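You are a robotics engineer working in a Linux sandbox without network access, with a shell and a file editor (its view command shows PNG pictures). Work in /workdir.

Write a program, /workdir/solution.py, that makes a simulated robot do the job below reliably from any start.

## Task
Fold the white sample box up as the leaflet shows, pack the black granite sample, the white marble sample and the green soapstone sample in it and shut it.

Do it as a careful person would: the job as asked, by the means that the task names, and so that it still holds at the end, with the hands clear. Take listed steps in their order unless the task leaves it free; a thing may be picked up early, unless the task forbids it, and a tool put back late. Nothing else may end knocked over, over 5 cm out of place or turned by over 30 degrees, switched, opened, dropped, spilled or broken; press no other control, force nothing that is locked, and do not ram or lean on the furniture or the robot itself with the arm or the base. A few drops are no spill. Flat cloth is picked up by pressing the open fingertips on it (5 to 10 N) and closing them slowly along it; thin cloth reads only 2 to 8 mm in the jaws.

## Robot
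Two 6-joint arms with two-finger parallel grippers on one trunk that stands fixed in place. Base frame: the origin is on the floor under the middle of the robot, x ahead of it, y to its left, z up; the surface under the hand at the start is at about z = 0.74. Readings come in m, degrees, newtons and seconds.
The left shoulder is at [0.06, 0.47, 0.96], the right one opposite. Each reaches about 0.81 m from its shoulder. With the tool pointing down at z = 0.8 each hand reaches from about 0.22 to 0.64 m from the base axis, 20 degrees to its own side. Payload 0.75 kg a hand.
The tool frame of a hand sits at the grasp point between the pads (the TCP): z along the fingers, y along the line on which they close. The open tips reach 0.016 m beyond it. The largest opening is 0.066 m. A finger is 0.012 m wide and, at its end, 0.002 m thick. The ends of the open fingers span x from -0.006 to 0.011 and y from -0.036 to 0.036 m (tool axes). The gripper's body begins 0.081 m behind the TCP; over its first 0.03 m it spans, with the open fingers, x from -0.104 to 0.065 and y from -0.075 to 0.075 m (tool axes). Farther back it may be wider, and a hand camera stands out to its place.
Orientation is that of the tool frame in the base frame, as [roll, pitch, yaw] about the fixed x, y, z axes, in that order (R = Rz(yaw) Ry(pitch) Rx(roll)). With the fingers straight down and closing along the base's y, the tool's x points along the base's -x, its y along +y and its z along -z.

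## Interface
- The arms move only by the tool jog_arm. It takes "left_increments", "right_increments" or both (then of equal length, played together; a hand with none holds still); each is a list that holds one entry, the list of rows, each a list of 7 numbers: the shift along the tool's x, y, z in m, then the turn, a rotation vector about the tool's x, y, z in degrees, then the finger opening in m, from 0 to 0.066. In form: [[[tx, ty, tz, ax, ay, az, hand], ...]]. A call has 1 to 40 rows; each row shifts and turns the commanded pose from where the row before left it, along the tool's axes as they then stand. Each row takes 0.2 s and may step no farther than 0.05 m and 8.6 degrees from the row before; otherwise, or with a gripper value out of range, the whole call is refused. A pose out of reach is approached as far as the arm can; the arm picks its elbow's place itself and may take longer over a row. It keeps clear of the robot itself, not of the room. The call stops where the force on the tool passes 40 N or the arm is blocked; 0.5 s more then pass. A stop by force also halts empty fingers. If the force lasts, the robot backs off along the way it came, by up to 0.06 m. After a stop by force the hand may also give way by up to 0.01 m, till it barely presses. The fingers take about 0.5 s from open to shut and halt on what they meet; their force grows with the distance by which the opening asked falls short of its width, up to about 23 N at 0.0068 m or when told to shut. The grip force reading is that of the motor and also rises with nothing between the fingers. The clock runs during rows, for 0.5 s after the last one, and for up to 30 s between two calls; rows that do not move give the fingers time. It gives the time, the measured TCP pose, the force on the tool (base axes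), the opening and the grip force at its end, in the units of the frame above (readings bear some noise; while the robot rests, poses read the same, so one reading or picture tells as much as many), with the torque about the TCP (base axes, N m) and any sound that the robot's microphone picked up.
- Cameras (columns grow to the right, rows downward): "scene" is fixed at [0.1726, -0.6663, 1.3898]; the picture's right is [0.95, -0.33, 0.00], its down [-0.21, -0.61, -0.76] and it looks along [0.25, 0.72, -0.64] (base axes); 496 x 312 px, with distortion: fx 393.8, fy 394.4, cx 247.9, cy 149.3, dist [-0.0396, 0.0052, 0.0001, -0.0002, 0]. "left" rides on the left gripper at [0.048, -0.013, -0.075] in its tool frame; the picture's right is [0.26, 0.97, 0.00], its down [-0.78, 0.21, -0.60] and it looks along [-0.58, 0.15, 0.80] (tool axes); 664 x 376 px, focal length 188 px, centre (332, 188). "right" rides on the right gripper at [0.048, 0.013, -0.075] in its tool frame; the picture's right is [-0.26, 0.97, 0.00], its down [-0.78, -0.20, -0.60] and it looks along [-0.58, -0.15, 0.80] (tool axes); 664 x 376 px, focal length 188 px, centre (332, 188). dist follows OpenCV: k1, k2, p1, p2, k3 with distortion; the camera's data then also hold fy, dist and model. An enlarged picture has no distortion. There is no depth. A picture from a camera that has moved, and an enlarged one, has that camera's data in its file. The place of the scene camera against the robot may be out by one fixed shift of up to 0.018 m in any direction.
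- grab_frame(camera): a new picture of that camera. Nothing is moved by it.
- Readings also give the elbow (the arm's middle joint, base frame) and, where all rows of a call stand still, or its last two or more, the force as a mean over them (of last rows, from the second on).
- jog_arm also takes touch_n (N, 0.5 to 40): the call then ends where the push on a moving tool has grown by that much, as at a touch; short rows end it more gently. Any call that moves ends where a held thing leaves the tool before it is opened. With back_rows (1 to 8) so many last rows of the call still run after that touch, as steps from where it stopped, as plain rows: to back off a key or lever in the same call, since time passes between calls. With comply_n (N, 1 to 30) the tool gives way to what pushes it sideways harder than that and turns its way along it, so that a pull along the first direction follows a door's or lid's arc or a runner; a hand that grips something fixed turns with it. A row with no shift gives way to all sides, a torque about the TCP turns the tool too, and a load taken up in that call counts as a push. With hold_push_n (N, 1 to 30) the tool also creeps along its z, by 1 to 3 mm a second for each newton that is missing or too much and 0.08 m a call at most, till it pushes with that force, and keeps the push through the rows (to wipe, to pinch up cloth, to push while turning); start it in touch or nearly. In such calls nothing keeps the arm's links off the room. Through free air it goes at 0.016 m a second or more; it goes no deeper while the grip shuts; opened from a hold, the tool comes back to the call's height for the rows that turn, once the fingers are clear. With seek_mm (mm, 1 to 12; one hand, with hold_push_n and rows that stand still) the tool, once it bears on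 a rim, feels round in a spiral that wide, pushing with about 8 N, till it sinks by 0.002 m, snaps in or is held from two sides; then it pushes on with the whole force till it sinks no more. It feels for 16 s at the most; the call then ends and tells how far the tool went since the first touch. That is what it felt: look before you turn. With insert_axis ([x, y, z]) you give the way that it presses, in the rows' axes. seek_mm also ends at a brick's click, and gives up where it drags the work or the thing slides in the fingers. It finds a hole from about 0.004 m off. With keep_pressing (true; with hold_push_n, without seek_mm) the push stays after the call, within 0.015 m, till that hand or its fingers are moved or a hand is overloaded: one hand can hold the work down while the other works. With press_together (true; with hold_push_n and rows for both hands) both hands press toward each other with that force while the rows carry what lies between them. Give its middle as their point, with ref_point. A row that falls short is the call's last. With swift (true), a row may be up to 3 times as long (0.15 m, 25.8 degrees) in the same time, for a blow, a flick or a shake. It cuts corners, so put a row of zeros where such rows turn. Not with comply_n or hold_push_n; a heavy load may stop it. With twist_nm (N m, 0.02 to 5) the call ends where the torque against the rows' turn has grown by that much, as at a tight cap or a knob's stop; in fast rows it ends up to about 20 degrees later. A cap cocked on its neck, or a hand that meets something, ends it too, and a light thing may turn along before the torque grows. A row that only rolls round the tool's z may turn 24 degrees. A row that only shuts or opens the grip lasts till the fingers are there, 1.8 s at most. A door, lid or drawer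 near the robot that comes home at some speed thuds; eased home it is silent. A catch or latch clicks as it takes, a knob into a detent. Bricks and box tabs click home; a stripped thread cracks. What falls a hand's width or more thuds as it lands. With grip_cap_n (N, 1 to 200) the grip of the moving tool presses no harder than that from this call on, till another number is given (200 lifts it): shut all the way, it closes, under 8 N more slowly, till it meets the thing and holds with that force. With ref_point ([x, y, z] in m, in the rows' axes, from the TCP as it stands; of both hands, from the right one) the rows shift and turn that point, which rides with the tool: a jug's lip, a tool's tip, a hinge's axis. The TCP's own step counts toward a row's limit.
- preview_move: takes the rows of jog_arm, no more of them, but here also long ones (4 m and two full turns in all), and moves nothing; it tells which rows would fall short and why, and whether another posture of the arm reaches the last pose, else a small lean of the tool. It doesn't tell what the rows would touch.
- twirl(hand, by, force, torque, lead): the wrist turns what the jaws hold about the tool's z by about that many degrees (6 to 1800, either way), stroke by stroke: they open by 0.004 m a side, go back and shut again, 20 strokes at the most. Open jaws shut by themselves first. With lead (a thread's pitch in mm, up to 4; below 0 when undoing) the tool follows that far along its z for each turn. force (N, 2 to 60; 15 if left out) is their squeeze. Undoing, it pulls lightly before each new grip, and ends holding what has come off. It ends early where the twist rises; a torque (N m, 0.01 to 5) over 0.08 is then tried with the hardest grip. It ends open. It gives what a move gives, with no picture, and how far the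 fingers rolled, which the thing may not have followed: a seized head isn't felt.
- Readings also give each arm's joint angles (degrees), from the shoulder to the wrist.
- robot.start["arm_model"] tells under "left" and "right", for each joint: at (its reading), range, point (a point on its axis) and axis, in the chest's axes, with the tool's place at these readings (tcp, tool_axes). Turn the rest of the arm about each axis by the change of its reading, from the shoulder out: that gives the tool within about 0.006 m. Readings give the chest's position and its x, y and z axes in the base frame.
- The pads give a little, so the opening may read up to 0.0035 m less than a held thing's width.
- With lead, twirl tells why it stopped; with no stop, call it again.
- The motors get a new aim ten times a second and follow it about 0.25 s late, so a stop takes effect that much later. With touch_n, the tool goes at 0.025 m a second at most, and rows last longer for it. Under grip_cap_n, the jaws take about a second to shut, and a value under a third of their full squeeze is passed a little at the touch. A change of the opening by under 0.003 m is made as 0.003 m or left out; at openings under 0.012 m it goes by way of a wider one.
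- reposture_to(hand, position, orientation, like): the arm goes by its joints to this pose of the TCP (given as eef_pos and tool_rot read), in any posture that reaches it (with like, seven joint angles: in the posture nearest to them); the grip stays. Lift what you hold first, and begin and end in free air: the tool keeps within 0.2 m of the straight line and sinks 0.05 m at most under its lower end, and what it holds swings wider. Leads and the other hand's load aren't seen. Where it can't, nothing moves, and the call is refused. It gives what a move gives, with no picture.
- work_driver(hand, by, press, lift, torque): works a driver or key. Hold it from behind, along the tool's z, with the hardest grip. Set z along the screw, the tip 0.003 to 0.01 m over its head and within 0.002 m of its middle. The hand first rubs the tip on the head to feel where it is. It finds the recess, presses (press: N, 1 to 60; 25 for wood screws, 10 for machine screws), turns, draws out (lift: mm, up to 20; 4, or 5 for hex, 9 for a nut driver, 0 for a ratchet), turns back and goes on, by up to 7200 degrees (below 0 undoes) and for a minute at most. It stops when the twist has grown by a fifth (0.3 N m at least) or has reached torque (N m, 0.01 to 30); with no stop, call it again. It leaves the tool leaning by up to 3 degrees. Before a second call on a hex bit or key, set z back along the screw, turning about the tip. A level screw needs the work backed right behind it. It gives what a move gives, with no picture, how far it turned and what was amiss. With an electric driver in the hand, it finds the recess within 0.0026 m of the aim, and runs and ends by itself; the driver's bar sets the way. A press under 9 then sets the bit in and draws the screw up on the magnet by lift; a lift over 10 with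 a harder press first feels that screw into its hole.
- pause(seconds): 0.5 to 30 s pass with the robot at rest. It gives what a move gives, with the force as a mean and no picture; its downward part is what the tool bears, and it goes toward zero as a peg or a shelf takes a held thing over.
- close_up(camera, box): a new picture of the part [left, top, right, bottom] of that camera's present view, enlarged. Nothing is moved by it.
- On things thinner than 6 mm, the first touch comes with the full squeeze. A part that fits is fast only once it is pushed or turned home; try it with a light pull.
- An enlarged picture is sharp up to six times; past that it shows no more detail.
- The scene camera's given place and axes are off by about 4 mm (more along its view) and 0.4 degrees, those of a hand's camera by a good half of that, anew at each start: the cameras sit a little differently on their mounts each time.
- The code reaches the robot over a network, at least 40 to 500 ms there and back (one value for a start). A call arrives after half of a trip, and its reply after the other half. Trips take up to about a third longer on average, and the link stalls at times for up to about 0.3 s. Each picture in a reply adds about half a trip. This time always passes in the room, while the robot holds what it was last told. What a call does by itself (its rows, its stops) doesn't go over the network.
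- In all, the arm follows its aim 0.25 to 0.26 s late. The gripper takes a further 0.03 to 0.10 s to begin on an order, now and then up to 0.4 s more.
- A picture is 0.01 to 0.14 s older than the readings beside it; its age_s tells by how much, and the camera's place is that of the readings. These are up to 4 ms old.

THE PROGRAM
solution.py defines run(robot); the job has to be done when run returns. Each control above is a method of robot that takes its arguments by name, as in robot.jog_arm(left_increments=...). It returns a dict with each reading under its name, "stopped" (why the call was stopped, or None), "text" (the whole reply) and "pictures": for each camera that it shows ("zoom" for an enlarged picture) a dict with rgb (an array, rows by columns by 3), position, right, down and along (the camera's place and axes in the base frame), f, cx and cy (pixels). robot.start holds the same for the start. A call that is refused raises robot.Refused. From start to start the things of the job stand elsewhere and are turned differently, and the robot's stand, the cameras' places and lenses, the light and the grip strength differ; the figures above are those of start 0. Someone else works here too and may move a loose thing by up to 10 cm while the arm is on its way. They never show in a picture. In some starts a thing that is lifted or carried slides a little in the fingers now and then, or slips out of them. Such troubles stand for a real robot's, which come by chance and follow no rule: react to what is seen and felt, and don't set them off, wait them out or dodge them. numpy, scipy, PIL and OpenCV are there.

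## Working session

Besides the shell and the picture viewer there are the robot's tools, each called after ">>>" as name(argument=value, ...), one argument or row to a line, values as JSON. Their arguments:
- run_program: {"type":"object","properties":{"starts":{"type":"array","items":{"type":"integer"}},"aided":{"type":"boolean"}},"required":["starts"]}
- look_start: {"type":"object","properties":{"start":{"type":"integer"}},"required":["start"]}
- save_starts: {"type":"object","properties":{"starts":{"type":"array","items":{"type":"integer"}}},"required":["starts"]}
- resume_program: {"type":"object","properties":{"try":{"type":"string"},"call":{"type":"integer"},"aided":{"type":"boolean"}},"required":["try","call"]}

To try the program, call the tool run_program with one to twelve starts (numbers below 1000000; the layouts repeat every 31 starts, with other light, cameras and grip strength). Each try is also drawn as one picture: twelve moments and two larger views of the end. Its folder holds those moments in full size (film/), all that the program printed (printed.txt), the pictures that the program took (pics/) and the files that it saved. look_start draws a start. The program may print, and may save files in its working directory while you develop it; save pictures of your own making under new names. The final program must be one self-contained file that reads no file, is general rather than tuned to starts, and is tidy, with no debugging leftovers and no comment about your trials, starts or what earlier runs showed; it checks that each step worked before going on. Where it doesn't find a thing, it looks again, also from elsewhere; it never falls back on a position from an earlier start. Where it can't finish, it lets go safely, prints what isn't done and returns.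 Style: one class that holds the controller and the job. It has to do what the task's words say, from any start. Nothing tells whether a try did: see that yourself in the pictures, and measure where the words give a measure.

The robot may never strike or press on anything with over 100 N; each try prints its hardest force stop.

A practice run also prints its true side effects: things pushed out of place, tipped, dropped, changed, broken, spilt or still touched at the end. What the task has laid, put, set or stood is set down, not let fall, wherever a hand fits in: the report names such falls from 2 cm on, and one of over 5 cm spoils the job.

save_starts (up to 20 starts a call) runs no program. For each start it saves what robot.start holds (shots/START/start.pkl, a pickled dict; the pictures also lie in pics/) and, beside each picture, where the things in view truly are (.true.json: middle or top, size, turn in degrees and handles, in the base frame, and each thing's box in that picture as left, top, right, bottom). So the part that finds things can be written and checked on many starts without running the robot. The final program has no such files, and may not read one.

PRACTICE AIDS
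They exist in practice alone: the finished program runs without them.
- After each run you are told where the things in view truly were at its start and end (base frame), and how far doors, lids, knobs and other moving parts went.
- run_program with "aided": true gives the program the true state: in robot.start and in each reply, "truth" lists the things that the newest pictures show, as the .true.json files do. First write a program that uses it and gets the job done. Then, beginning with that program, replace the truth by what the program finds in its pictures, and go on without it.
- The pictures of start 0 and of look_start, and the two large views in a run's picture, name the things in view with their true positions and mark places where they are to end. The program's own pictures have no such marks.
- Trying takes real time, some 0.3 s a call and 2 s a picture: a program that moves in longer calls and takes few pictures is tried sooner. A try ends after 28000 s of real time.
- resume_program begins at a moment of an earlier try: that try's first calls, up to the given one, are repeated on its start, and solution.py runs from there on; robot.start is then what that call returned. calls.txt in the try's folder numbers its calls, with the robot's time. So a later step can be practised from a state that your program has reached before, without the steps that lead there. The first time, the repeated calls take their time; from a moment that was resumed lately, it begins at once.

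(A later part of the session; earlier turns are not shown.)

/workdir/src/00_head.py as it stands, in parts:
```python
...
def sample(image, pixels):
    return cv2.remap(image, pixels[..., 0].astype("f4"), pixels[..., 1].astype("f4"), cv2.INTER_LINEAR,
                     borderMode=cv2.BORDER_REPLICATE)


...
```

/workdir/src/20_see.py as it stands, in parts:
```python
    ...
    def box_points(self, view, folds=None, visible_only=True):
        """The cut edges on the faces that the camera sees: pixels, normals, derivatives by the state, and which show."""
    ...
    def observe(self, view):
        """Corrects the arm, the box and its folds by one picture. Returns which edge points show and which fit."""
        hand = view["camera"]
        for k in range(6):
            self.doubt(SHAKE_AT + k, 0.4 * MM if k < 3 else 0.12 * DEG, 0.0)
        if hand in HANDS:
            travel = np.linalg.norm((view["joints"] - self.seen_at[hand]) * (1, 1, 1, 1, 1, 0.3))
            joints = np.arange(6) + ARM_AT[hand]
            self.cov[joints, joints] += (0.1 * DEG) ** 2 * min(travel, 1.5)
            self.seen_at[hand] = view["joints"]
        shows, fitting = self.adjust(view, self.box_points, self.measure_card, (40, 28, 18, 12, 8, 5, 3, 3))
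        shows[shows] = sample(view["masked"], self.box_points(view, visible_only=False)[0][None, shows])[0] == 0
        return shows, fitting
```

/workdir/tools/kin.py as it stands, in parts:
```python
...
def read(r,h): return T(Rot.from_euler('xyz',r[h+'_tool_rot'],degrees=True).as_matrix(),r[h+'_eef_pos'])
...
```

```bash
cd /workdir && cat tools/dev.py tools/x7.py tools/b.py tools/fake.py tools/lg.sh
```

```text
import pickle
np.set_printoptions(precision=1, suppress=True, linewidth=200)
SHORT = {"front": "front wall", "top": "wall top", "inner": "inner wall", "back": "back wall", "lid": "lid", "flap": "lid flap"}
for _e, _w in (("R", "right"), ("L", "left")):
    SHORT.update({"side" + _e: _w + " side", "front ear" + _e: _w + " front ear", "back ear" + _e: _w + " back ear", "wing" + _e: _w + " lid wing"})


LOG = open("log.txt", "w")
def log(*a): print(*a, file=LOG, flush=True)


class Spy:
    def __init__(s, robot):
        s.r, s.start, s.Refused, s.n, s.truth, s.job, s.last = robot, robot.start, robot.Refused, 0, {}, None, {}
        s.rec = []; s.keep(robot.start)
    def keep(s, r):
        s.fresh = set()
        for t in r.get("truth") or []:
            s.truth[t["name"]] = t; s.fresh.add(t["name"])
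        if "t" in r: s.t = r["t"]
    def __getattr__(s, name):
        def call(**k):
            r = getattr(s.r, name)(**k); s.n += 1; s.keep(r)
            import sys
            f, who = sys._getframe(1), []
            while f and len(who) < 2:
                if f.f_code.co_name not in ("play", "move_both", "take", "run", "<module>", "<dictcomp>", "<listcomp>"): who.append((f.f_code.co_name, f.f_lineno))
                f = f.f_back
            o = f"{s.n} t{s.t:.0f} " + (f"{who[1][0]}:{who[1][1]} {who[0][0]}" if len(who) > 1 else "")
            j = s.job
            for h in HANDS:
                if h + "_increments" in k and j is not None:
                    back = np.linalg.inv(j.box()); q = j.solve(h, j.read_pose(r, h))[0]
                    tip = carry(back @ j.true_chain(h, q)[0], TIP); want = carry(back @ j.true_chain(h, j.goal[h])[0], TIP)
                    s.rec.append(dict(n=s.n, h=h, q=q, cmd=j.solve(h, j.command[h])[0], goal=j.goal[h].copy(), load=j.load[h].copy(), head=j.heading[h].copy(), band=j.band[h].copy(), F=r[h + "_wrist_force"], M=r[h + "_moment"], stopped=r["stopped"], gap=r[h + "_finger_gap"], grip=r[h + "_grip_force"]))
                    fm = lambda v: ",".join("%.0f" % x for x in v)
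                    o += f" {h[0].upper()} tip {fm(tip / MM)} miss {fm((tip - want) / MM)} F {fm(back[:3, :3] @ r[h + '_wrist_force'])} g{r[h + '_finger_gap'] / MM:.1f}"
            if "camera" in k: o += " " + k["camera"]
            now = {n: s.truth["white sample box " + w]["now"] for n, w in SHORT.items() if "white sample box " + w in s.fresh}
            o += "".join(f" {n}={v:.1f}" for n, v in now.items() if abs(v - s.last.get(n, 0)) > .8)
            s.last.update({n: v for n, v in now.items() if abs(v - s.last.get(n, 0)) > .8})
            b = s.truth.get("white sample box")
            if b and (b["centre"][:2], b["yaw"], b["tilt"]) != s.last.get("box"):
                s.last["box"] = (b["centre"][:2], b["yaw"], b["tilt"]); o += f" box {b['centre'][0] * 1e3:.0f},{b['centre'][1] * 1e3:.0f},{b['yaw'] % 360:.0f}" + (f" tilt{b['tilt']}" if b["tilt"] else "")
            extra = [l for l in r["text"].split("\n") if l and l != "taken" and not l.startswith(("left_", "right_", "chest", "t:", "stops so far", "left joints", "right joints"))]
            log(o, ("!! " + " | ".join(extra)[:200]) if extra else "")
            return r
        return call


class Dev(Job):
    def __init__(s, robot):
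        s.views, s.marks = [], {}
        super().__init__(Spy(robot)); s.robot.job = s
    def true_folds(s):
        return {n: s.robot.truth["white sample box " + w]["now"] for n, w in SHORT.items() if "white sample box " + w in s.robot.fresh}
    def true_box(s):
        b = s.robot.truth.get("white sample box")
        return b and (b["centre"], b["yaw"], b["tilt"])
    def box_from_truth(s):
        c, yaw, _ = s.true_box()
        s.doubt(BOX_AT, .002, c[0]); s.doubt(BOX_AT + 1, .002, c[1]); s.doubt(BOX_AT + 2, .6 * DEG, yaw * DEG)
    def sync(s, h):
        """folds from truth"""
        s.doubt_box(.004, 1.2 * DEG)
        v = s.take(h)
        for n, a in s.true_folds().items(): s.expect(n, a, 1.)
        s.observe(v)
        c, yaw, _ = s.true_box()
        if np.hypot(*(s.state[BOX_AT:BOX_AT + 2] - c[:2])) > .008: log("  LOST BOX"); s.box_from_truth()
    def take(s, camera):
        v = super().take(camera)
        s.views.append(dict(n=s.robot.n, view={k: v[k] for k in v if k not in ("smooth", "blue", "grey", "warmth", "masked")}, state=s.state.copy(), cov=s.cov.copy(), truth=s.true_folds(), box=s.true_box(), joints=dict(s.joints), gaps={h: s.opening(h) for h in HANDS}))
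        return v
    def say(s, tag, h=None):
        o = f"{s.robot.n} t{s.robot.t:.0f} {tag}"
        if h:
            back = np.linalg.inv(s.box()); want = s.true_chain(h, s.goal[h])[0]
            o += f" tip {carry(back @ s.tool(h), TIP) / MM} miss {back[:3, :3] @ s.miss(h, want) / MM} F {(back[:3, :3] @ s.force(h)).round()} g {s.opening(h) / MM:.1f}"
        print(o, {k: v for k, v in s.true_folds().items() if abs(v) > .5}, s.true_box() if s.true_box() != getattr(s, "lastbox", 0) else "")
        s.lastbox = s.true_box()
    def mark(s, name):
        keep = {k: v for k, v in s.__dict__.items() if k not in ("robot", "views", "reply", "marks", "edges", "skin")}
        s.marks[name] = (s.robot.n, pickle.dumps(keep)); print("MARK", name, s.robot.n)
    def dump(s):
        keep = {k: v for k, v in s.__dict__.items() if k not in ("robot", "views", "reply", "marks")}
        pickle.dump(dict(start={k: v for k, v in s.robot.start.items()}, views=s.views, rec=s.robot.rec, keep=keep, marks=s.marks), open("log.pkl", "wb"))
    def look(s, h, pose=None):
        if pose is not None: s.travel(h, pose)
        v = s.take(h)
        if s.opening(h) > .06:
            a, b = s.adjust(v, s.finger_points, s.measure_fingers, (14, 8, 4, 3))
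        a, b = s.observe(v)
    def cal(s):
        s.box_from_truth()
        for h in ("right", "left"):
            s.park(OTHER[h]); m = -MIRROR[h]
            for p, c in (((-.03, -.10 * m, .13), EX), ((-.06, -.04 * m, .07), EY)):
                p = carry(np.linalg.inv(s.box()), s.box()[:3, 3] + p) / MM
                s.look(h, s.auto(h, [p], OPEN, closing=c)(*p))
    def fake(s, **folds):
        if type(s.robot.r).__name__ == "Fake":
            for name, a in folds.items():
                s.robot.truth["white sample box " + SHORT[name]] = dict(now=a); s.expect(name, a, 1)
                s.robot.start["truth"][:] = [t for t in s.robot.start["truth"] if t["name"] != "white sample box " + SHORT[name]]
            for t in s.robot.start["truth"]:
                if t["name"] == "white sample box": t["centre"][:2] = s.state[BOX_AT:BOX_AT + 2]; t["yaw"] = s.state[BOX_AT + 2] / DEG
    def observe(s, v):
        a, b = super().observe(v)
        log("   seen", a.sum(), b.sum(), s.state[BOX_AT:BOX_AT + 3] / (MM, MM, DEG), {n: round(s.fold(n)) for n in NAMES if abs(s.fold(n)) > 2})
        return a, b
    def auto(s, h, tips, gap=0, want=(0, 0, -1), closing=None, weight=.02, local=TIP, near=(), far=(), spare=0.):
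        """best constant attitude for tips (box mm)"""
        axes = s.attitudes(70, 10, 12); R = s.box()[:3, :3]
        if closing is not None:
            z = axes[::12, :, 2]; c = R @ np.array(closing, float); y = unit(c - z * (z @ c)[:, None])
            axes = np.concatenate([np.stack([np.cross(k * y, z), k * y, z], -1) for k in (1, -1)])
        room = np.min([s.room(h, s.poses_at(s.spot(*p), axes, local), gap, near, far, spare) for p in tips], 0)
        q = s.readings_for(h, s.poses_at(s.spot(*tips[0]), axes, local))[0]
        score = np.minimum(room, .012) - weight * np.arccos(np.clip(axes[:, :, 2] @ R @ unit(want), -1, 1)) - .001 * np.abs(q[:, 5] - s.goal[h][5]) - (room < 0)
        k = score.argmax(); log("  auto", h, "room %.0f" % (room[k] / MM), "z", (R.T @ axes[k][:, 2]) * 10, "y", (R.T @ axes[k][:, 1]) * 10)
        return lambda *p: s.poses_at(s.spot(*p), axes[k], local)


def run(robot):
    import base64, zlib
    if RESUME:
        job = Exp.__new__(Exp)
        job.__dict__.update(pickle.loads(zlib.decompress(base64.b64decode(RESUME[2]))))
        job.robot, job.views, job.marks, job.edges = Spy(robot), [], {}, job.model_edges()
        job.skin = job.model_skin()
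        for k, v in dict(stones={}, holding=None).items(): job.__dict__.setdefault(k, v)
        job.robot.n, job.reply, job.robot.job = RESUME[1], robot.start, job
    else:
        job = Exp(robot)
    try:
        stages = job.STAGES[job.STAGES.index(RESUME[0]) + 1:] if RESUME else job.STAGES
        for name in stages:
            getattr(job, name)()
            job.note(job.robot.pause(seconds=.5)); job.mark(name)
    except Trouble as e:
        print("TROUBLE", e); log("TROUBLE", e)
    finally:
        job.dump()


class Exp(Dev):
    STAGES = ["cal", "moved", "sides", "ears", "wall", "tucked", "wings"]
    STEP = 3
    def moved(s):
        s.drag(.405, .04, 172 * DEG); s.fake(); s.sync("left")
    def stand(s, name, least):
        for attempt in range(4):
            log("==", name, s.edge_height(name) / MM)
            if s.fold(name) > least: break
            if s.edge_height(name) < .0065:
                h = s.pinch(name); s.fake(**{name: 13})
            else:
                h = s.hook(name); s.fake(**(dict(front=47, top=25, inner=25) if name == "inner" else {name: least + 10}))
            s.sync(h)
    def sides(s):
        s.stand("sideL", 62); s.stand("sideR", 62)
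    def ears(s):
        s.STEP = 99
        for n in ("front earR", "front earL", "back earL", "back earR"):
            h = s.fold_ear(n); s.fake(**{n: 78}); s.sync(h)
    def wall(s):
        s.STEP = 1
        s.stand("inner", 20)
    def tucked(s):
        s.STEP = 1
        h = s.tuck(); s.fake(front=90, top=90, inner=90); s.sync(h)
    def wings(s):
        s.STEP = 3
        for n in ("wingL", "flap", "wingR"):
            if n == "wingR": s.drag(.46, .08, 180 * DEG); s.fake(); s.sync("left")
            try: s.stand(n, 80)
            except Trouble as e: log("TROUBLE", e)
"""b.py x2 [run mark]: builds solution.py for an experiment, optionally resuming after a marked stage."""
import sys,glob,pickle,zlib,base64,py_compile
src="".join(open(f).read() for f in sorted(glob.glob('/workdir/src/*.py')))
res=None
if len(sys.argv)>2:
    d=glob.glob(f'/workdir/runs/{int(sys.argv[2]):03d}_*')[0]
    n,b=pickle.load(open(d+'/log.pkl','rb'))['marks'][sys.argv[3]]
    res=(sys.argv[3],n,base64.b64encode(zlib.compress(b)).decode()); print('resume',d,'call',n)
open('/workdir/solution.py','w').write(src+open('/workdir/tools/dev.py').read()+open(f'/workdir/tools/{sys.argv[1]}.py').read()+f"\nRESUME = {res!r}\n")
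py_compile.compile('/workdir/solution.py',doraise=True)
"""A kinematic stand-in for dry runs: finds crashes and reach errors without the simulator."""
import sys,pickle,json,runpy,numpy as np
from scipy.spatial.transform import Rotation as R
class Fake:
    Refused=RuntimeError
    def __init__(s,n):
        s.start=pickle.load(open(f'/workdir/shots/{n}/start.pkl','rb'));T={}
        for c in ['scene','left','right']:
            for t in json.load(open(f'/workdir/shots/{n}/pics/000_{c}.true.json'))['things']: T[t['name']]=t
        s.start['truth']=list(T.values());s.r=dict(s.start);s.r['text']=''
    def jog_arm(s,**k):
        s.r=dict(s.r)
        for h in ('left','right'):
            if h+'_increments' in k:
                p=np.array(s.r[h+'_eef_pos']);q=R.from_euler('xyz',s.r[h+'_tool_rot'],degrees=True)
                for w in k[h+'_increments'][0]:
                    p=p+q.apply(w[:3]);q=q*R.from_rotvec(w[3:6],degrees=True);s.r[h+'_finger_gap']=w[6]
                s.r[h+'_eef_pos']=list(p);s.r[h+'_tool_rot']=list(q.as_euler('xyz',degrees=True));n=len(k[h+'_increments'][0])
        s.r['t']+=.7+.2*n
        return s.r
    def pause(s,**k): return s.r
    def grab_frame(s,camera):
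        p=dict(s.start['pictures'][camera]);p['rgb']=p['rgb']*0+128
        return dict(text='',pictures={camera:p},stopped=None)
    def close_up(s,camera,box): return dict(text='',pictures={'zoom':s.grab_frame(camera)['pictures'][camera]},stopped=None)
if __name__=='__main__':
    import os;os.chdir('/tmp');runpy.run_path('/workdir/solution.py')['run'](Fake(int(sys.argv[1])))
#!/bin/bash
# compact log: lg.sh run[_startS] [from] [to]
r=$1; [[ $r == *_* ]] && d=/workdir/runs/$(printf %03d ${r%_*})_start${r#*_} || d=$(ls -d /workdir/runs/$(printf %03d $r)_* | head -1)
sed -E 's/^([0-9]+) t[0-9]+ [a-zA-Z_]+:[0-9]+ (move|drive)?/\1/; s/\{.*//; s/ \(the readings.*//; s/the force on the tool passed its limit/F/' $d/log.txt | awk -v a=${2:-0} -v b=${3:-99999} '$1+0>0{n=$1+0} n>=a&&n<=b' | grep -E "=|choose|roll|!!|TROUB|LOST|box |drive|#" | sed 's/  */ /g' | cut -c1-150
```

```bash
cd /workdir && python3 - <<'E'
import re
p='src/20_see.py'; s=open(p).read()
s=s.replace("""        shows[shows] = sample(view["masked"], self.box_points(view, visible_only=False)[0][None, shows])[0] == 0
""","""        shows &= sample(view["masked"], self.box_points(view, visible_only=False)[0][None])[0] == 0
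""")
open(p,'w').write(s)
E
python3 tools/b.py x7 29 sides && time python3 tools/fake.py 26 && tail -70 /tmp/log.txt | cut -c1-170; sed -n 86,108p src/40_fold.py
```

```text
resume /workdir/runs/029_start26 call 96
MARK ears 133
MARK wall 165
MARK tucked 182
MARK wings 264
215 t197 press:929 move R tip 153,257,283 miss 153,-0,281 F 1,1,1 g66.0 
     roll -15.6 grip 0.0 force 30
216 t198 press:929 move R tip 158,258,277 miss 158,0,275 F 1,1,1 g66.0 
     roll -14.6 grip 0.0 force 38
217 t199 pinch:940 set_gap R tip 158,258,277 miss 158,0,275 F 1,1,1 g52.0 
218 t200 pinch:945 move R tip 145,259,297 miss 145,1,295 F 1,1,1 g66.0 
219 t202 pinch:946 move R tip 147,259,333 miss 147,1,300 F 1,1,1 g66.0 
220 t202 stand:1253 sync right 
   seen 430 0 [389.8  43.  162.1] {'front': 90, 'top': 90, 'inner': 90, 'flap': 13, 'sideR': 72, 'front earR': 78, 'back earR': 78, 'sideL': 70, 'front earL': 78, 'back e
== flap 9.584405854245803
  choose right (0, -18, 1, 0) room 7.7 [ 70. 172.   3.] [-1.8  5.6 -8.1]
221 t206 set_up:878 travel L tip -84,-206,58 miss -154,-378,40 F 1,-0,0 g0.0 
222 t208 set_up:879 move L tip -46,-169,24 miss -116,-341,21 F 1,-0,0 g0.0 
223 t210 set_up:881 travel R tip 152,267,341 miss 147,-2,301 F 1,1,1 g45.0 
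224 t210 hook:1002 set_up right 
   seen 354 0 [389.8  43.  162.1] {'front': 90, 'top': 90, 'inner': 90, 'flap': 13, 'sideR': 72, 'front earR': 78, 'back earR': 78, 'sideL': 70, 'front earL': 78, 'back e
225 t212 hook:1004 move R tip 153,270,306 miss 149,1,297 F 1,1,1 g45.0 
226 t213 hook:1005 move R tip 138,264,307 miss 134,1,302 F 1,1,1 g45.0 
227 t216 drive:888 move R tip 127,252,332 miss 123,7,304 F 1,1,1 g44.3 
228 t217 drive:888 move R tip 113,243,333 miss 109,16,304 F 1,1,1 g29.2 
229 t219 drive:888 move R tip 107,243,316 miss 103,23,301 F 1,1,1 g13.6 
230 t220 drive:888 move R tip 106,244,308 miss 102,25,300 F 1,1,1 g12.0 
231 t222 drive:888 move R tip 110,239,354 miss 105,20,308 F 1,1,1 g12.0 
232 t222 stand:1253 sync right 
   seen 341 0 [389.8  43.  162.1] {'front': 90, 'top': 90, 'inner': 90, 'flap': 90, 'sideR': 72, 'front earR': 78, 'back earR': 78, 'sideL': 70, 'front earL': 78, 'back e
== flap 39.097550053996954
233 t224 let_go:849 move L tip -99,-205,67 miss -169,-377,39 F 1,-0,0 g0.0 
234 t227 drag:833 travel L tip 86,-257,162 miss 86,-232,144 F 1,-0,0 g0.0 
235 t229 drag:833 travel R tip 85,220,316 miss 85,35,298 F 1,1,1 g0.0 
236 t230 wings:1269 drag L tip 102,-225,133 miss 102,-200,130 F 1,-0,0 g0.0 R tip 102,230,274 miss 102,45,271 F 1,1,1 g0.0 
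237 t235 wings:1269 drag L tip 178,-277,175 miss 225,-196,172 F 1,-0,0 g0.0 R tip -21,307,290 miss 91,188,287 F 1,1,1 g0.0 
238 t237 wings:1269 drag L tip 123,-298,211 miss 171,-218,168 F 1,-0,0 g0.0 R tip -23,293,353 miss 89,173,310 F 1,1,1 g0.0 
239 t237 wings:1269 sync left box 460,80,180 
   seen 0 0 [460.  80. 180.] {'front': 90, 'top': 90, 'inner': 90, 'flap': 90, 'sideR': 72, 'front earR': 78, 'back earR': 78, 'sideL': 70, 'front earL': 78, 'back earL':
== wingR 0.6774713883676009
  choose right (12, 0, 1, 0) room 22.6 False False
240 t242 set_up:881 travel R tip 208,218,316 miss 93,23,289 F 1,0,1 g66.0 
241 t242 pinch:924 set_up right 
   seen 296 0 [460.  80. 180.] {'front': 90, 'top': 90, 'inner': 90, 'flap': 90, 'sideR': 72, 'front earR': 78, 'back earR': 78, 'sideL': 70, 'front earL': 78, 'back earL
242 t243 pinch:936 move R tip 209,228,292 miss 94,33,285 F 1,0,1 g66.0 
243 t244 settle:326 move R tip 211,231,290 miss 96,36,283 F 1,0,1 g66.0 
244 t245 settle:326 move R tip 211,231,290 miss 96,36,282 F 1,0,1 g66.0 
245 t246 settle:326 move R tip 211,231,289 miss 96,36,282 F 1,0,1 g66.0 
246 t248 press:929 move R tip 218,240,267 miss 103,45,265 F 1,0,1 g66.0 
     roll -6.3 grip 0.0 force 30
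247 t249 press:929 move R tip 224,240,259 miss 109,45,257 F 1,0,1 g66.0 
     roll -5.6 grip 0.0 force 38
248 t250 pinch:940 set_gap R tip 224,240,259 miss 109,45,257 F 1,0,1 g52.0 
249 t251 pinch:945 move R tip 205,233,288 miss 90,38,286 F 1,0,1 g66.0 
250 t253 pinch:946 move R tip 205,229,324 miss 90,34,291 F 1,0,1 g66.0 
251 t253 stand:1253 sync right 
   seen 305 0 [460.  80. 180.] {'front': 90, 'top': 90, 'inner': 90, 'flap': 90, 'sideR': 72, 'front earR': 78, 'back earR': 78, 'wingR': 13, 'sideL': 70, 'front earL': 7
== wingR 8.85440798699455
  choose right (12, 0, 1, 0) room 12.8 [-25. 135.   3.] [-1.9  5.8 -7.9]
252 t255 set_up:878 travel L tip 1,-331,104 miss 26,-466,86 F 1,-0,0 g0.0 
253 t257 set_up:879 move L tip 47,-294,55 miss 72,-429,52 F 1,-0,0 g0.0 
254 t258 set_up:881 travel R tip 217,213,324 miss 91,18,285 F 1,0,1 g45.0 
255 t258 hook:1002 set_up right 
   seen 298 0 [460.  80. 180.] {'front': 90, 'top': 90, 'inner': 90, 'flap': 90, 'sideR': 72, 'front earR': 78, 'back earR': 78, 'wingR': 13, 'sideL': 70, 'front earL': 7
256 t260 hook:1004 move R tip 218,223,288 miss 92,28,281 F 1,0,1 g45.0 
257 t262 hook:1005 move R tip 208,246,292 miss 88,51,288 F 1,0,1 g45.0 
258 t264 drive:888 move R tip 201,256,317 miss 98,61,290 F 1,0,1 g44.4 
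259 t266 drive:888 move R tip 194,270,317 miss 109,75,289 F 1,0,1 g29.3 
260 t268 drive:888 move R tip 191,274,300 miss 114,79,287 F 1,0,1 g13.7 
261 t269 drive:888 move R tip 191,273,292 miss 115,79,286 F 1,0,1 g12.0 
262 t271 drive:888 move R tip 189,262,339 miss 112,67,295 F 1,0,1 g12.0 
263 t271 stand:1253 sync right 
   seen 330 0 [460.  80. 180.] {'front': 90, 'top': 90, 'inner': 90, 'flap': 90, 'sideR': 72, 'front earR': 78, 'back earR': 78, 'wingR': 90, 'sideL': 70, 'front earL': 7
== wingR 38.52704059488787
264 t271  
        self.move_both({h: [between(here, there, share) @ np.linalg.inv(here) @ p[0] for share in shares]
                        for h, p in paths.items()}, 1.0, pushes=pushes)
        self.move_both({h: [p[-1], raised(p[-1], 0.04)] for h, p in paths.items()}, 0.012)
        self.state[BOX_AT:BOX_AT + 3] = x, y, yaw
        self.doubt_box(6 * MM, 2 * DEG)

    def let_go(self):
        """Lifts the hand that holds the card down."""
        if self.holding is not None:
            (hand, pose), self.holding = self.holding, None
            self.move(hand, [pose, raised(pose, 25 * MM)], 0.012)

    def park(self, hand):
        """Takes a hand out of the way, to its own side."""
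        if self.holding is not None and self.holding[0] == hand:
            self.let_go()
        self.travel(hand, frame(DOWN, (0.33, -0.33 * MIRROR[hand], 0.97)))

    def make_way(self, hand, pose, gap):
        """Parks the other hand if it is where this one has to go."""
        poses = np.reshape([pose, raised(pose, 0.06)], (-1, 4, 4))
        if self.room(hand, poses, gap, (), self.others(hand), reach=False).min() < 0:
            self.park(OTHER[hand])
real	0m21.046s
user	0m23.298s
sys	0m0.522s
```

View /workdir/runs/029_start26/film.png

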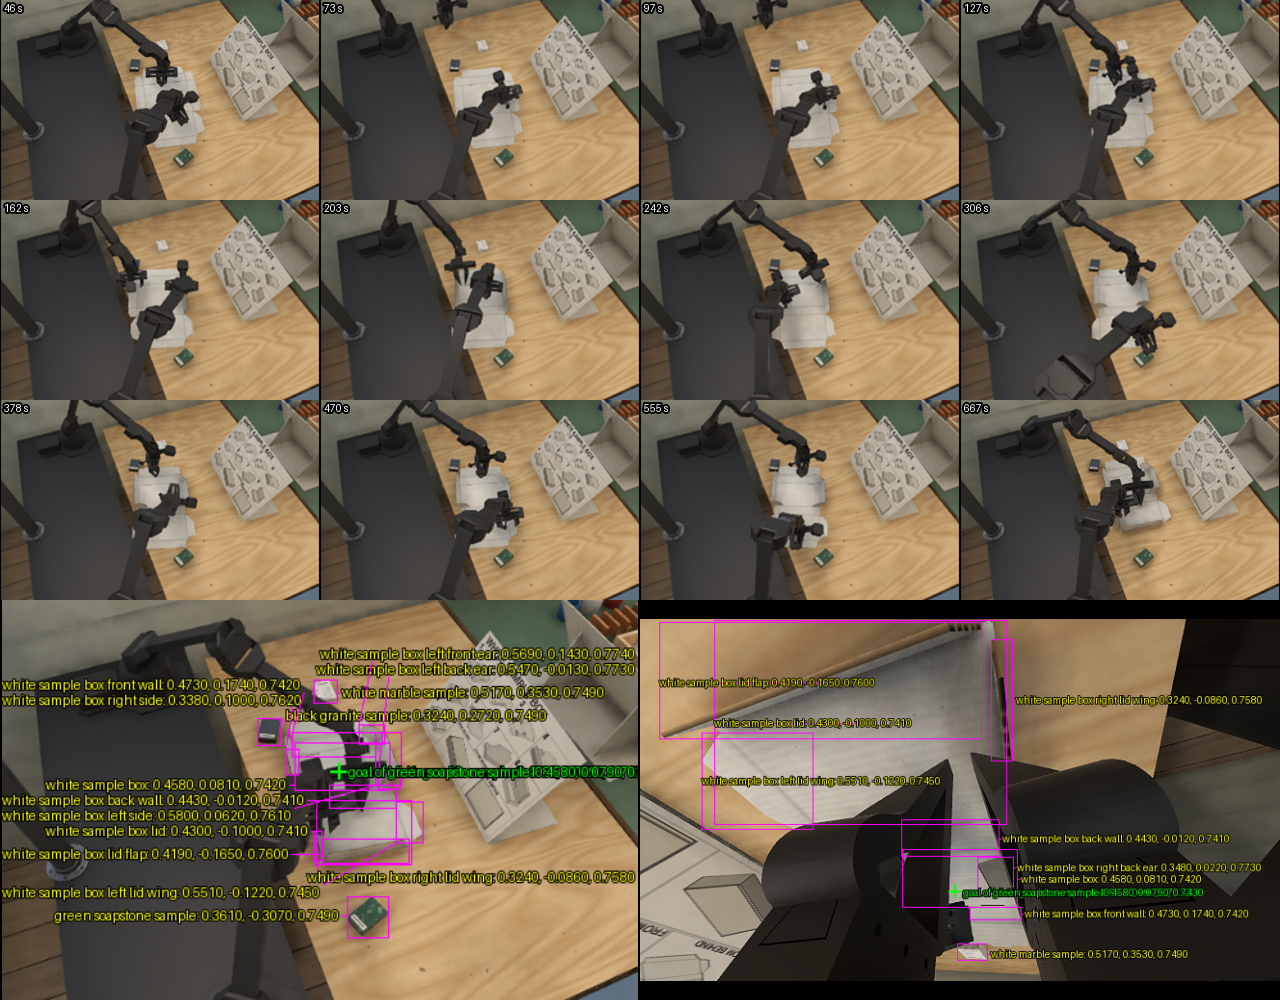

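>>> resume_program(
  try="029_start26",
  call=96,
  aided=true,
)

```text
start 26: the program ran to its end; ended at 664 s after 212 calls; force stops 1, the hardest at 42 N; side effects: sample box lid is still touched; picture: runs/030_start26/film.png
truly, at the start (base frame, m): white sample box middle [0.445, 0.015, 0.741], turned 162.0 degrees; black granite sample middle [0.326, 0.271, 0.749], turned -24.0 degrees; white sample box inside top [0.444, 0.013, 0.743], turned 162.0 degrees; white marble sample middle [0.517, 0.353, 0.749], turned 175.0 degrees; green soapstone sample middle [0.361, -0.307, 0.749], turned -71.0 degrees; white sample box right front ear middle [0.348, 0.149, 0.741], turned to -0.0 degrees (shut 90.0, open 0.0); white sample box right back ear middle [0.288, -0.032, 0.741], turned to 0.0 degrees (shut 90.0, open 0.0); white sample box back wall middle [0.415, -0.075, 0.741], turned to -0.0 degrees (shut 90.0, open 0.0); white sample box right lid wing middle [0.268, -0.122, 0.741], turned to 0.0 degrees (shut 90.0, open 0.0); white sample box lid middle [0.387, -0.159, 0.741], turned to -0.0 degrees (shut 90.0, open 0.0); white sample box inner wall middle [0.491, 0.153, 0.741], turned to 0.0 degrees (shut 90.0, open 0.0); white sample box wall top middle [0.483, 0.129, 0.741], turned to -0.0 degrees (shut 90.0, open 0.0); white sample box front wall middle [0.475, 0.104, 0.741], turned to -0.0 degrees (shut 90.0, open 0.0); white sample box right side middle [0.317, 0.057, 0.741], turned to 0.0 degrees (shut 90.0, open 0.0); white sample box lid flap middle [0.36, -0.239, 0.741], turned to 0.0 degrees (shut 90.0, open 0.0); white sample box left lid wing middle [0.503, -0.201, 0.741], turned to 0.0 degrees (shut 90.0,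 open 0.0)
truly, at the end (base frame, m): white sample box middle [0.467, 0.08, 0.742], turned 173.0 degrees; black granite sample middle [0.324, 0.272, 0.749], turned -27.0 degrees; white sample box inside top [0.467, 0.078, 0.743], turned 173.0 degrees; white marble sample middle [0.517, 0.353, 0.749], turned 175.0 degrees; green soapstone sample middle [0.361, -0.31, 0.749], turned -74.0 degrees; white sample box back wall middle [0.456, -0.014, 0.741], turned to -0.0 degrees (shut 90.0, open 0.0); white sample box right lid wing middle [0.338, -0.092, 0.758], turned to 86.8 degrees (shut 90.0, open 0.0); white sample box lid middle [0.446, -0.102, 0.741], turned to 0.1 degrees (shut 90.0, open 0.0); white sample box left back ear middle [0.558, -0.004, 0.773], turned to 78.9 degrees (shut 90.0, open 0.0); white sample box left lid wing middle [0.554, -0.118, 0.758], turned to 80.9 degrees (shut 90.0, open 0.0); white sample box lid flap middle [0.438, -0.17, 0.76], turned to 84.4 degrees (shut 90.0, open 0.0); white sample box left side middle [0.588, 0.066, 0.762], turned to 62.1 degrees (shut 90.0, open 0.0); white sample box right side middle [0.351, 0.094, 0.764], turned to 76.8 degrees (shut 90.0, open 0.0); white sample box left front ear middle [0.573, 0.144, 0.774], turned to 73.8 degrees (shut 90.0, open 0.0); white sample box front wall middle [0.478, 0.174, 0.742], turned to 0.1 degrees (shut 90.0, open 0.0); white sample box wall top middle [0.481, 0.196, 0.745], turned to 79.6 degrees (shut 90.0, open 0.0)
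truly, parts that move: white sample box right front ear turns from 90 (shut) to 0 (open) degrees: -0 at the start, -5.3 to 0.5 on the way, -1.2 at the end; white sample box right back ear turns from 90 (shut) to 0 (open) degrees: 0 at the start, -2.7 to 0 on the way, -1.2 at the end; white sample box back wall turns from 90 (shut) to 0 (open) degrees: -0 at the start, -0.1 to 0.3 on the way, -0 at the end; white sample box right lid wing turns from 90 (shut) to 0 (open) degrees: 0 at the start, 0 to 169.3 on the way, 86.8 at the end; white sample box lid turns from 90 (shut) to 0 (open) degrees: -0 at the start, -0.1 to 0.1 on the way, 0.1 at the end; white sample box inner wall turns from 90 (shut) to 0 (open) degrees: 0 at the start, -0.3 to 17.5 on the way, 4.3 at the end; white sample box wall top turns from 90 (shut) to 0 (open) degrees: -0 at the start, -0.1 to 144.5 on the way, 79.6 at the end; white sample box front wall turns from 90 (shut) to 0 (open) degrees: -0 at the start, -0.1 to 2.5 on the way, 0.1 at the end
MARK ears 135
MARK wall 200
MARK tucked 221
MARK wings 308
```

```bash
cd /workdir && tools/lg.sh 30 96 225
```

```text
97 R tip -26,41,23 miss -1,1,-5 F -8,-21,-5 g0.0 sideR=71.9 sideL=69.8 front earL=-1.3 back earL=-1.3 box 387,43,162 
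103 L tip 93,-42,22 miss 6,-2,-2 F 8,-6,4 g0.0 sideR=113.8 box 399,37,160 
104 L tip 77,-52,57 miss 2,-4,-6 F 0,0,-5 g0.0 sideR=71.9 
 choose left [-3.3 1.5 -9.3] room 8.0 [60. 40. 3.] [-0.5 -4.5 -8.9]
106 R tip -46,37,25 miss 2,1,-3 F -1,-4,-6 g0.0 box 399,38,160 
112 L tip -169,-107,4 miss -3,-0,7 F 12,-4,6 g0.0 sideL=66.5 front earL=-2.8 
113 L tip -89,-38,23 miss 3,-1,-1 F 12,-6,3 g0.0 top=1.3 inner=1.4 front earL=143.9 box 398,38,160 
114 L tip -78,-46,53 miss 3,-2,-9 F -8,3,-6 g0.0 sideL=63.5 front earL=116.5 
 choose right [ 0.9 -2.4 -9.7] room 16.1 [ 60. -40. 3.] [ 0. 0. -10.]
116 R tip 60,40,28 miss -1,0,-0 F -3,-10,-5 g0.0 box 399,39,159 
118travel L tip 62,-42,14 miss 2,-2,-4 F -9,4,-5 g0.0 front earL=74.3 
123 R tip -100,43,25 miss -4,2,-1 F 8,15,2 g0.0 sideL=64.8 back earL=152.5 box 400,39,159 
124 R tip -86,51,58 miss -0,2,-8 F 0,1,-5 g0.0 sideL=62.0 back earL=80.2 
 choose right [ 5.5 -0.6 -8.3] room 7.3 [-10. -40. 3.] [ 1.5 6.7 -7.3]
126 L tip 66,-42,22 miss 5,-4,-6 F 0,1,-5 g0.0 box 399,39,159 
128 L tip -9,-41,6 miss 1,-1,3 F 8,-4,31 g0.0 back earL=79.3 box 400,39,159 
131 R tip 176,104,7 miss 9,-0,8 F 7,11,11 g0.0 sideR=57.1 
132 R tip 99,40,22 miss 5,-1,-0 F 4,16,7 g0.0 front=1.0 top=-0.1 inner=0.4 sideR=135.2 front earR=-2.8 back earR=-2.7 box 401,38,159 
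133 R tip 79,50,49 miss -3,2,-12 F -0,-1,-5 g0.0 sideR=77.2 front earR=-1.4 back earR=-1.3 
== inner 2.0556144226159256
 choose left (0, 0, -1, 0) room 18.1 False False
138travel L tip -1,-137,23 miss -1,0,-4 F -5,2,-4 g65.8 box 402,38,159 
144 L tip 2,-138,2 miss 2,-1,-0 F 6,-7,21 g65.3 front=-0.0 
 roll -2.4 grip 0.1 force 24
 roll -2.1 grip 0.1 force 24
147 L tip 2,-136,6 miss 2,-0,-0 F 8,-7,24 g60.3 top=6.0 inner=5.5 
 roll 6.0 grip 14.0 force 25
148 L tip 2,-134,11 miss 2,-0,-0 F 9,-8,25 g59.3 top=12.1 inner=11.8 
 roll 15.4 grip 13.6 force 24
149 L tip 1,-131,17 miss 1,-2,-2 F 11,-10,24 g45.8 top=2.4 inner=-0.3 box 402,36,159 
 roll 33.5 grip 0.0 force 24
150 L tip -1,-134,23 miss -1,-5,4 F 9,-6,4 g65.5 box 403,31,159 
== inner 2.1747703079901815
 choose left (0, 0, -1, 0) room 15.9 False False
 roll -0.6 grip 0.0 force 24
161 L tip 2,-135,7 miss 2,0,1 F 7,-7,23 g61.1 top=8.0 inner=4.8 
 roll 7.4 grip 14.4 force 25
162 L tip 2,-133,12 miss 2,0,1 F 9,-8,27 g60.1 top=14.6 inner=11.5 
 roll 17.2 grip 13.4 force 22
163 L tip 1,-130,18 miss 1,-2,-1 F 12,-10,26 g47.6 top=3.1 inner=0.4 
 roll 34.8 grip 0.0 force 20
164 L tip -1,-134,24 miss -1,-5,4 F 11,-7,7 g65.0 box 404,28,159 
== inner 3.151436753656367
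 choose left (0, 0, -1, 0) room 15.3 False False
 roll -0.1 grip 0.1 force 24
175 L tip 1,-134,8 miss 1,1,1 F 11,-7,26 g63.2 top=8.9 inner=5.7 
 roll 7.8 grip 14.9 force 22
176 L tip 2,-133,13 miss 2,1,2 F 12,-9,26 g62.1 top=15.7 inner=12.4 
 roll 17.5 grip 12.5 force 20
177 L tip 1,-131,20 miss 1,-2,1 F 16,-13,27 g54.9 top=29.5 inner=17.5 
 roll 35.2 grip 4.4 force 18
178 L tip -2,-132,24 miss -2,-4,5 F 11,-8,7 g65.0 top=8.5 inner=2.5 box 405,26,159 
== inner 9.659348706152814
 choose left (0, -18, -1, 0) room 5.0 [-40. 20. 3.] [ 3.4 -3. -8.9]
188 L tip -4,-131,31 miss 0,5,-0 F 1,-8,-4 g45.8 front=2.4 top=26.8 inner=14.5 
189 L tip 0,-112,48 miss 4,12,-4 F -1,-5,-8 g45.5 top=53.2 inner=16.6 
190 L tip 0,-97,64 miss 4,14,-2 F -0,-0,-6 g44.7 front=0.8 top=23.4 inner=3.4 
 choose left (0, 0, 1) room 8.0 [40. 55. 3.] [-1.2 -2.7 -9.6]
207 L tip -2,-173,8 miss -2,2,7 F 10,-1,12 g41.6 top=15.7 inner=2.5 
208 L tip 0,-160,9 miss 0,11,1 F 4,-1,-3 g41.9 top=17.8 
209 L tip 5,-132,42 miss 5,10,-8 F -1,-1,-7 g42.1 front=2.4 top=35.1 inner=8.1 
210 L tip 3,-100,55 miss 3,-4,-7 F 12,-8,1 g42.4 top=72.0 inner=14.8 box 406,26,159 
211 L tip -4,-74,35 miss -4,-15,-7 F 12,-7,4 g42.1 top=121.2 inner=13.3 front earL=81.1 
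212 L tip -5,-72,29 miss -5,-14,-3 F 8,-5,6 g35.4 front=-0.0 top=131.3 front earL=85.8 
213 L tip -5,-75,24 miss -5,-14,-1 F 8,-3,6 g28.3 top=134.6 inner=11.9 front earL=86.9 
214 L tip -6,-79,22 miss -6,-15,0 F 12,-6,6 g22.4 top=135.9 
215 L tip -7,-79,16 miss -7,-13,1 F 10,-5,6 g19.5 top=144.5 front earL=91.1 
216 L tip -1,-65,13 miss -1,1,-2 F 11,-4,2 g0.0 top=85.0 inner=4.4 front earL=75.2 
217set_gap L tip -1,-65,13 miss -1,1,-2 F 11,-5,2 g0.0 top=79.9 front earL=74.2 
== wingL 0.6192595117940902
 choose right (-12, 0, -1, 0) room 22.3 False False
222 R tip 40,55,26 miss 0,1,-2 F -2,-4,-5 g0.0 box 405,26,159 
```

```bash
cd /workdir && sed -n 1,60p runs/030_start26/log.txt | cut -c1-200; ls runs/030_start26/pics runs/030_start26/film | head -80
```

```text
  choose left [  0.   0. -10.] room 11.7 [-60.  40.   3.] [-1.3 -2.6 -9.6]
97 t203 let_go:849 move R tip -26,41,23 miss -1,1,-5 F -8,-21,-5 g0.0 sideR=71.9 sideL=69.8 front earL=-1.3 back earL=-1.3 box 387,43,162 
98 t205 set_up:878 travel R tip -59,45,10 miss 1,5,-8 F -5,-14,-5 g0.0 
99 t207 set_up:879 move R tip -59,42,5 miss 1,2,2 F -1,-1,22 g0.0 
100 t210 set_up:881 travel L tip 144,-107,41 miss -3,1,1 F -2,0,4 g0.0 
101 t210 fold_ear:1086 set_up left 
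   seen 119 98 [391.8  43.5 162. ] {'sideR': 72, 'sideL': 70}
102 t212 fold_ear:1087 move L tip 145,-108,6 miss -2,-0,0 F 0,1,3 g0.0 
103 t218 drive:888 move L tip 93,-42,22 miss 6,-2,-2 F 8,-6,4 g0.0 sideR=113.8 box 399,37,160 
104 t220 drive:888 move L tip 77,-52,57 miss 2,-4,-6 F 0,0,-5 g0.0 sideR=71.9 
105 t220 ears:1259 sync left 
   seen 125 93 [401.7  36.8 159.6] {'sideR': 72, 'sideL': 70}
  choose left [-3.3  1.5 -9.3] room 8.0 [60. 40.  3.] [-0.5 -4.5 -8.9]
106 t222 let_go:849 move R tip -46,37,25 miss 2,1,-3 F -1,-4,-6 g0.0 box 399,38,160 
107 t229 park:855 travel L tip 174,-250,213 miss 0,-2,-1 F -7,2,1 g0.0 
108 t231 set_up:878 travel R tip 61,42,18 miss 1,2,-0 F -3,-10,-4 g0.0 
109 t232 set_up:879 move R tip 59,42,6 miss -1,2,3 F 3,8,24 g0.0 
110 t239 set_up:881 travel L tip -164,-106,27 miss 2,1,-6 F 18,-5,2 g0.0 
111 t239 fold_ear:1086 set_up left 
   seen 46 46 [402.4  34.4 159.5] {'sideR': 72, 'sideL': 70}
112 t241 fold_ear:1087 move L tip -169,-107,4 miss -3,-0,7 F 12,-4,6 g0.0 sideL=66.5 front earL=-2.8 
113 t247 drive:888 move L tip -89,-38,23 miss 3,-1,-1 F 12,-6,3 g0.0 top=1.3 inner=1.4 front earL=143.9 box 398,38,160 
114 t250 drive:888 move L tip -78,-46,53 miss 3,-2,-9 F -8,3,-6 g0.0 sideL=63.5 front earL=116.5 
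115 t250 ears:1259 sync left 
   seen 238 204 [402.1  36.4 159.4] {'sideR': 72, 'sideL': 63, 'front earL': 116}
  choose right [ 0.9 -2.4 -9.7] room 16.1 [ 60. -40.   3.] [  0.   0. -10.]
116 t252 let_go:849 move R tip 60,40,28 miss -1,0,-0 F -3,-10,-5 g0.0 box 399,39,159 
117 t256 park:855 travel R tip -57,370,215 miss 0,0,1 F -4,-5,1 g0.0 
118 t258 set_up:878 travel L tip 62,-42,14 miss 2,-2,-4 F -9,4,-5 g0.0 front earL=74.3 
119 t260 set_up:879 move L tip 62,-42,3 miss 2,-2,-0 F -1,1,23 g0.0 
120 t263 set_up:881 travel R tip -143,103,32 miss 4,-0,-2 F 7,11,2 g0.0 
121 t263 fold_ear:1086 set_up right 
   seen 93 89 [403.4  36.9 159.4] {'sideR': 72, 'sideL': 63, 'front earL': 116}
122 t265 fold_ear:1087 move R tip -148,103,1 miss -0,-0,2 F 7,10,5 g0.0 
123 t270 drive:888 move R tip -100,43,25 miss -4,2,-1 F 8,15,2 g0.0 sideL=64.8 back earL=152.5 box 400,39,159 
124 t272 drive:888 move R tip -86,51,58 miss -0,2,-8 F 0,1,-5 g0.0 sideL=62.0 back earL=80.2 
125 t272 ears:1259 sync right 
   seen 86 72 [403.5  37.5 159.2] {'sideR': 72, 'sideL': 62, 'front earL': 74, 'back earL': 80}
  choose right [ 5.5 -0.6 -8.3] room 7.3 [-10. -40.   3.] [ 1.5  6.7 -7.3]
126 t275 let_go:849 move L tip 66,-42,22 miss 5,-4,-6 F 0,1,-5 g0.0 box 399,39,159 
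127 t279 set_up:878 travel L tip -7,-40,18 miss 3,-0,0 F 9,-2,5 g0.0 
128 t281 set_up:879 move L tip -9,-41,6 miss 1,-1,3 F 8,-4,31 g0.0 back earL=79.3 box 400,39,159 
129 t285 set_up:881 travel R tip 164,105,34 miss -2,1,-0 F -1,1,4 g0.0 
130 t285 fold_ear:1086 set_up right 
   seen 82 68 [403.9  37.2 159.4] {'sideR': 72, 'sideL': 62, 'front earL': 74, 'back earL': 80}
131 t287 fold_ear:1087 move R tip 176,104,7 miss 9,-0,8 F 7,11,11 g0.0 sideR=57.1 
132 t293 drive:888 move R tip 99,40,22 miss 5,-1,-0 F 4,16,7 g0.0 front=1.0 top=-0.1 inner=0.4 sideR=135.2 front earR=-2.8 back earR=-2.7 box 401,38,159 
133 t296 drive:888 move R tip 79,50,49 miss -3,2,-12 F -0,-1,-5 g0.0 sideR=77.2 front earR=-1.4 back earR=-1.3 
134 t296 ears:1259 sync right 
   seen 126 110 [405.9  36.4 159.4] {'sideR': 77, 'sideL': 62, 'front earL': 74, 'back earL': 79}
135 t297 _run_module_as_main:203 _run_code 
== inner 2.0556144226159256
  choose left (0, 0, -1, 0) room 18.1 False False
136 t299 let_go:849 move L tip -8,-40,23 miss -0,1,-5 F -11,2,-6 g0.0 
137 t304 park:855 travel R tip -56,371,210 miss -2,-0,-4 F -5,-5,1 g0.0 
138 t308 set_up:881 travel L tip -1,-137,23 miss -1,0,-4 F -5,2,-4 g65.8 box 402,38,159 
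139 t308 pinch:924 set_up left 
   seen 179 158 [407.2  36.  158.9] {'sideR': 77, 'front earR': -2, 'sideL': 63, 'front earL': 74, 'back earL': 79}
140 t311 pinch:936 move L tip 1,-137,10 miss 1,1,3 F 8,-1,4 g65.8 
141 t312 settle:326 move L tip -0,-138,9 miss -0,0,2 F 7,-2,3 g65.8 
runs/030_start26/film:
00_46s.png
01_73s.png
02_97s.png
03_127s.png
04_162s.png
05_192s.png
06_247s.png
07_295s.png
08_368s.png
09_460s.png
10_540s.png
11_664s.png

runs/030_start26/pics:
131_left.json
131_left.png
136_left.json
136_left.png
143_left.json
143_left.png
148_left.json
148_left.png
155_right.json
155_right.png
159_right.json
159_right.png
165_right.json
165_right.png
170_right.json
170_right.png
175_left.json
175_left.png
190_left.json
190_left.png
192_left.json
192_left.png
205_left.json
205_left.png
207_left.json
207_left.png
221_left.json
221_left.png
226_left.json
226_left.png
241_left.json
241_left.png
249_left.json
249_left.png
264_left.json
264_left.png
268_right.json
268_right.png
280_right.json
280_right.png
286_right.json
286_right.png
294_right.json
294_right.png
299_right.json
299_right.png
309_right.json
309_right.png
315_right.json
315_right.png
323_right.json
323_right.png
331_left.json
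331_left.png
333_right.json
333_right.png
344_right.json
344_right.png
349_right.json
349_right.png
357_right.json
357_right.png
```

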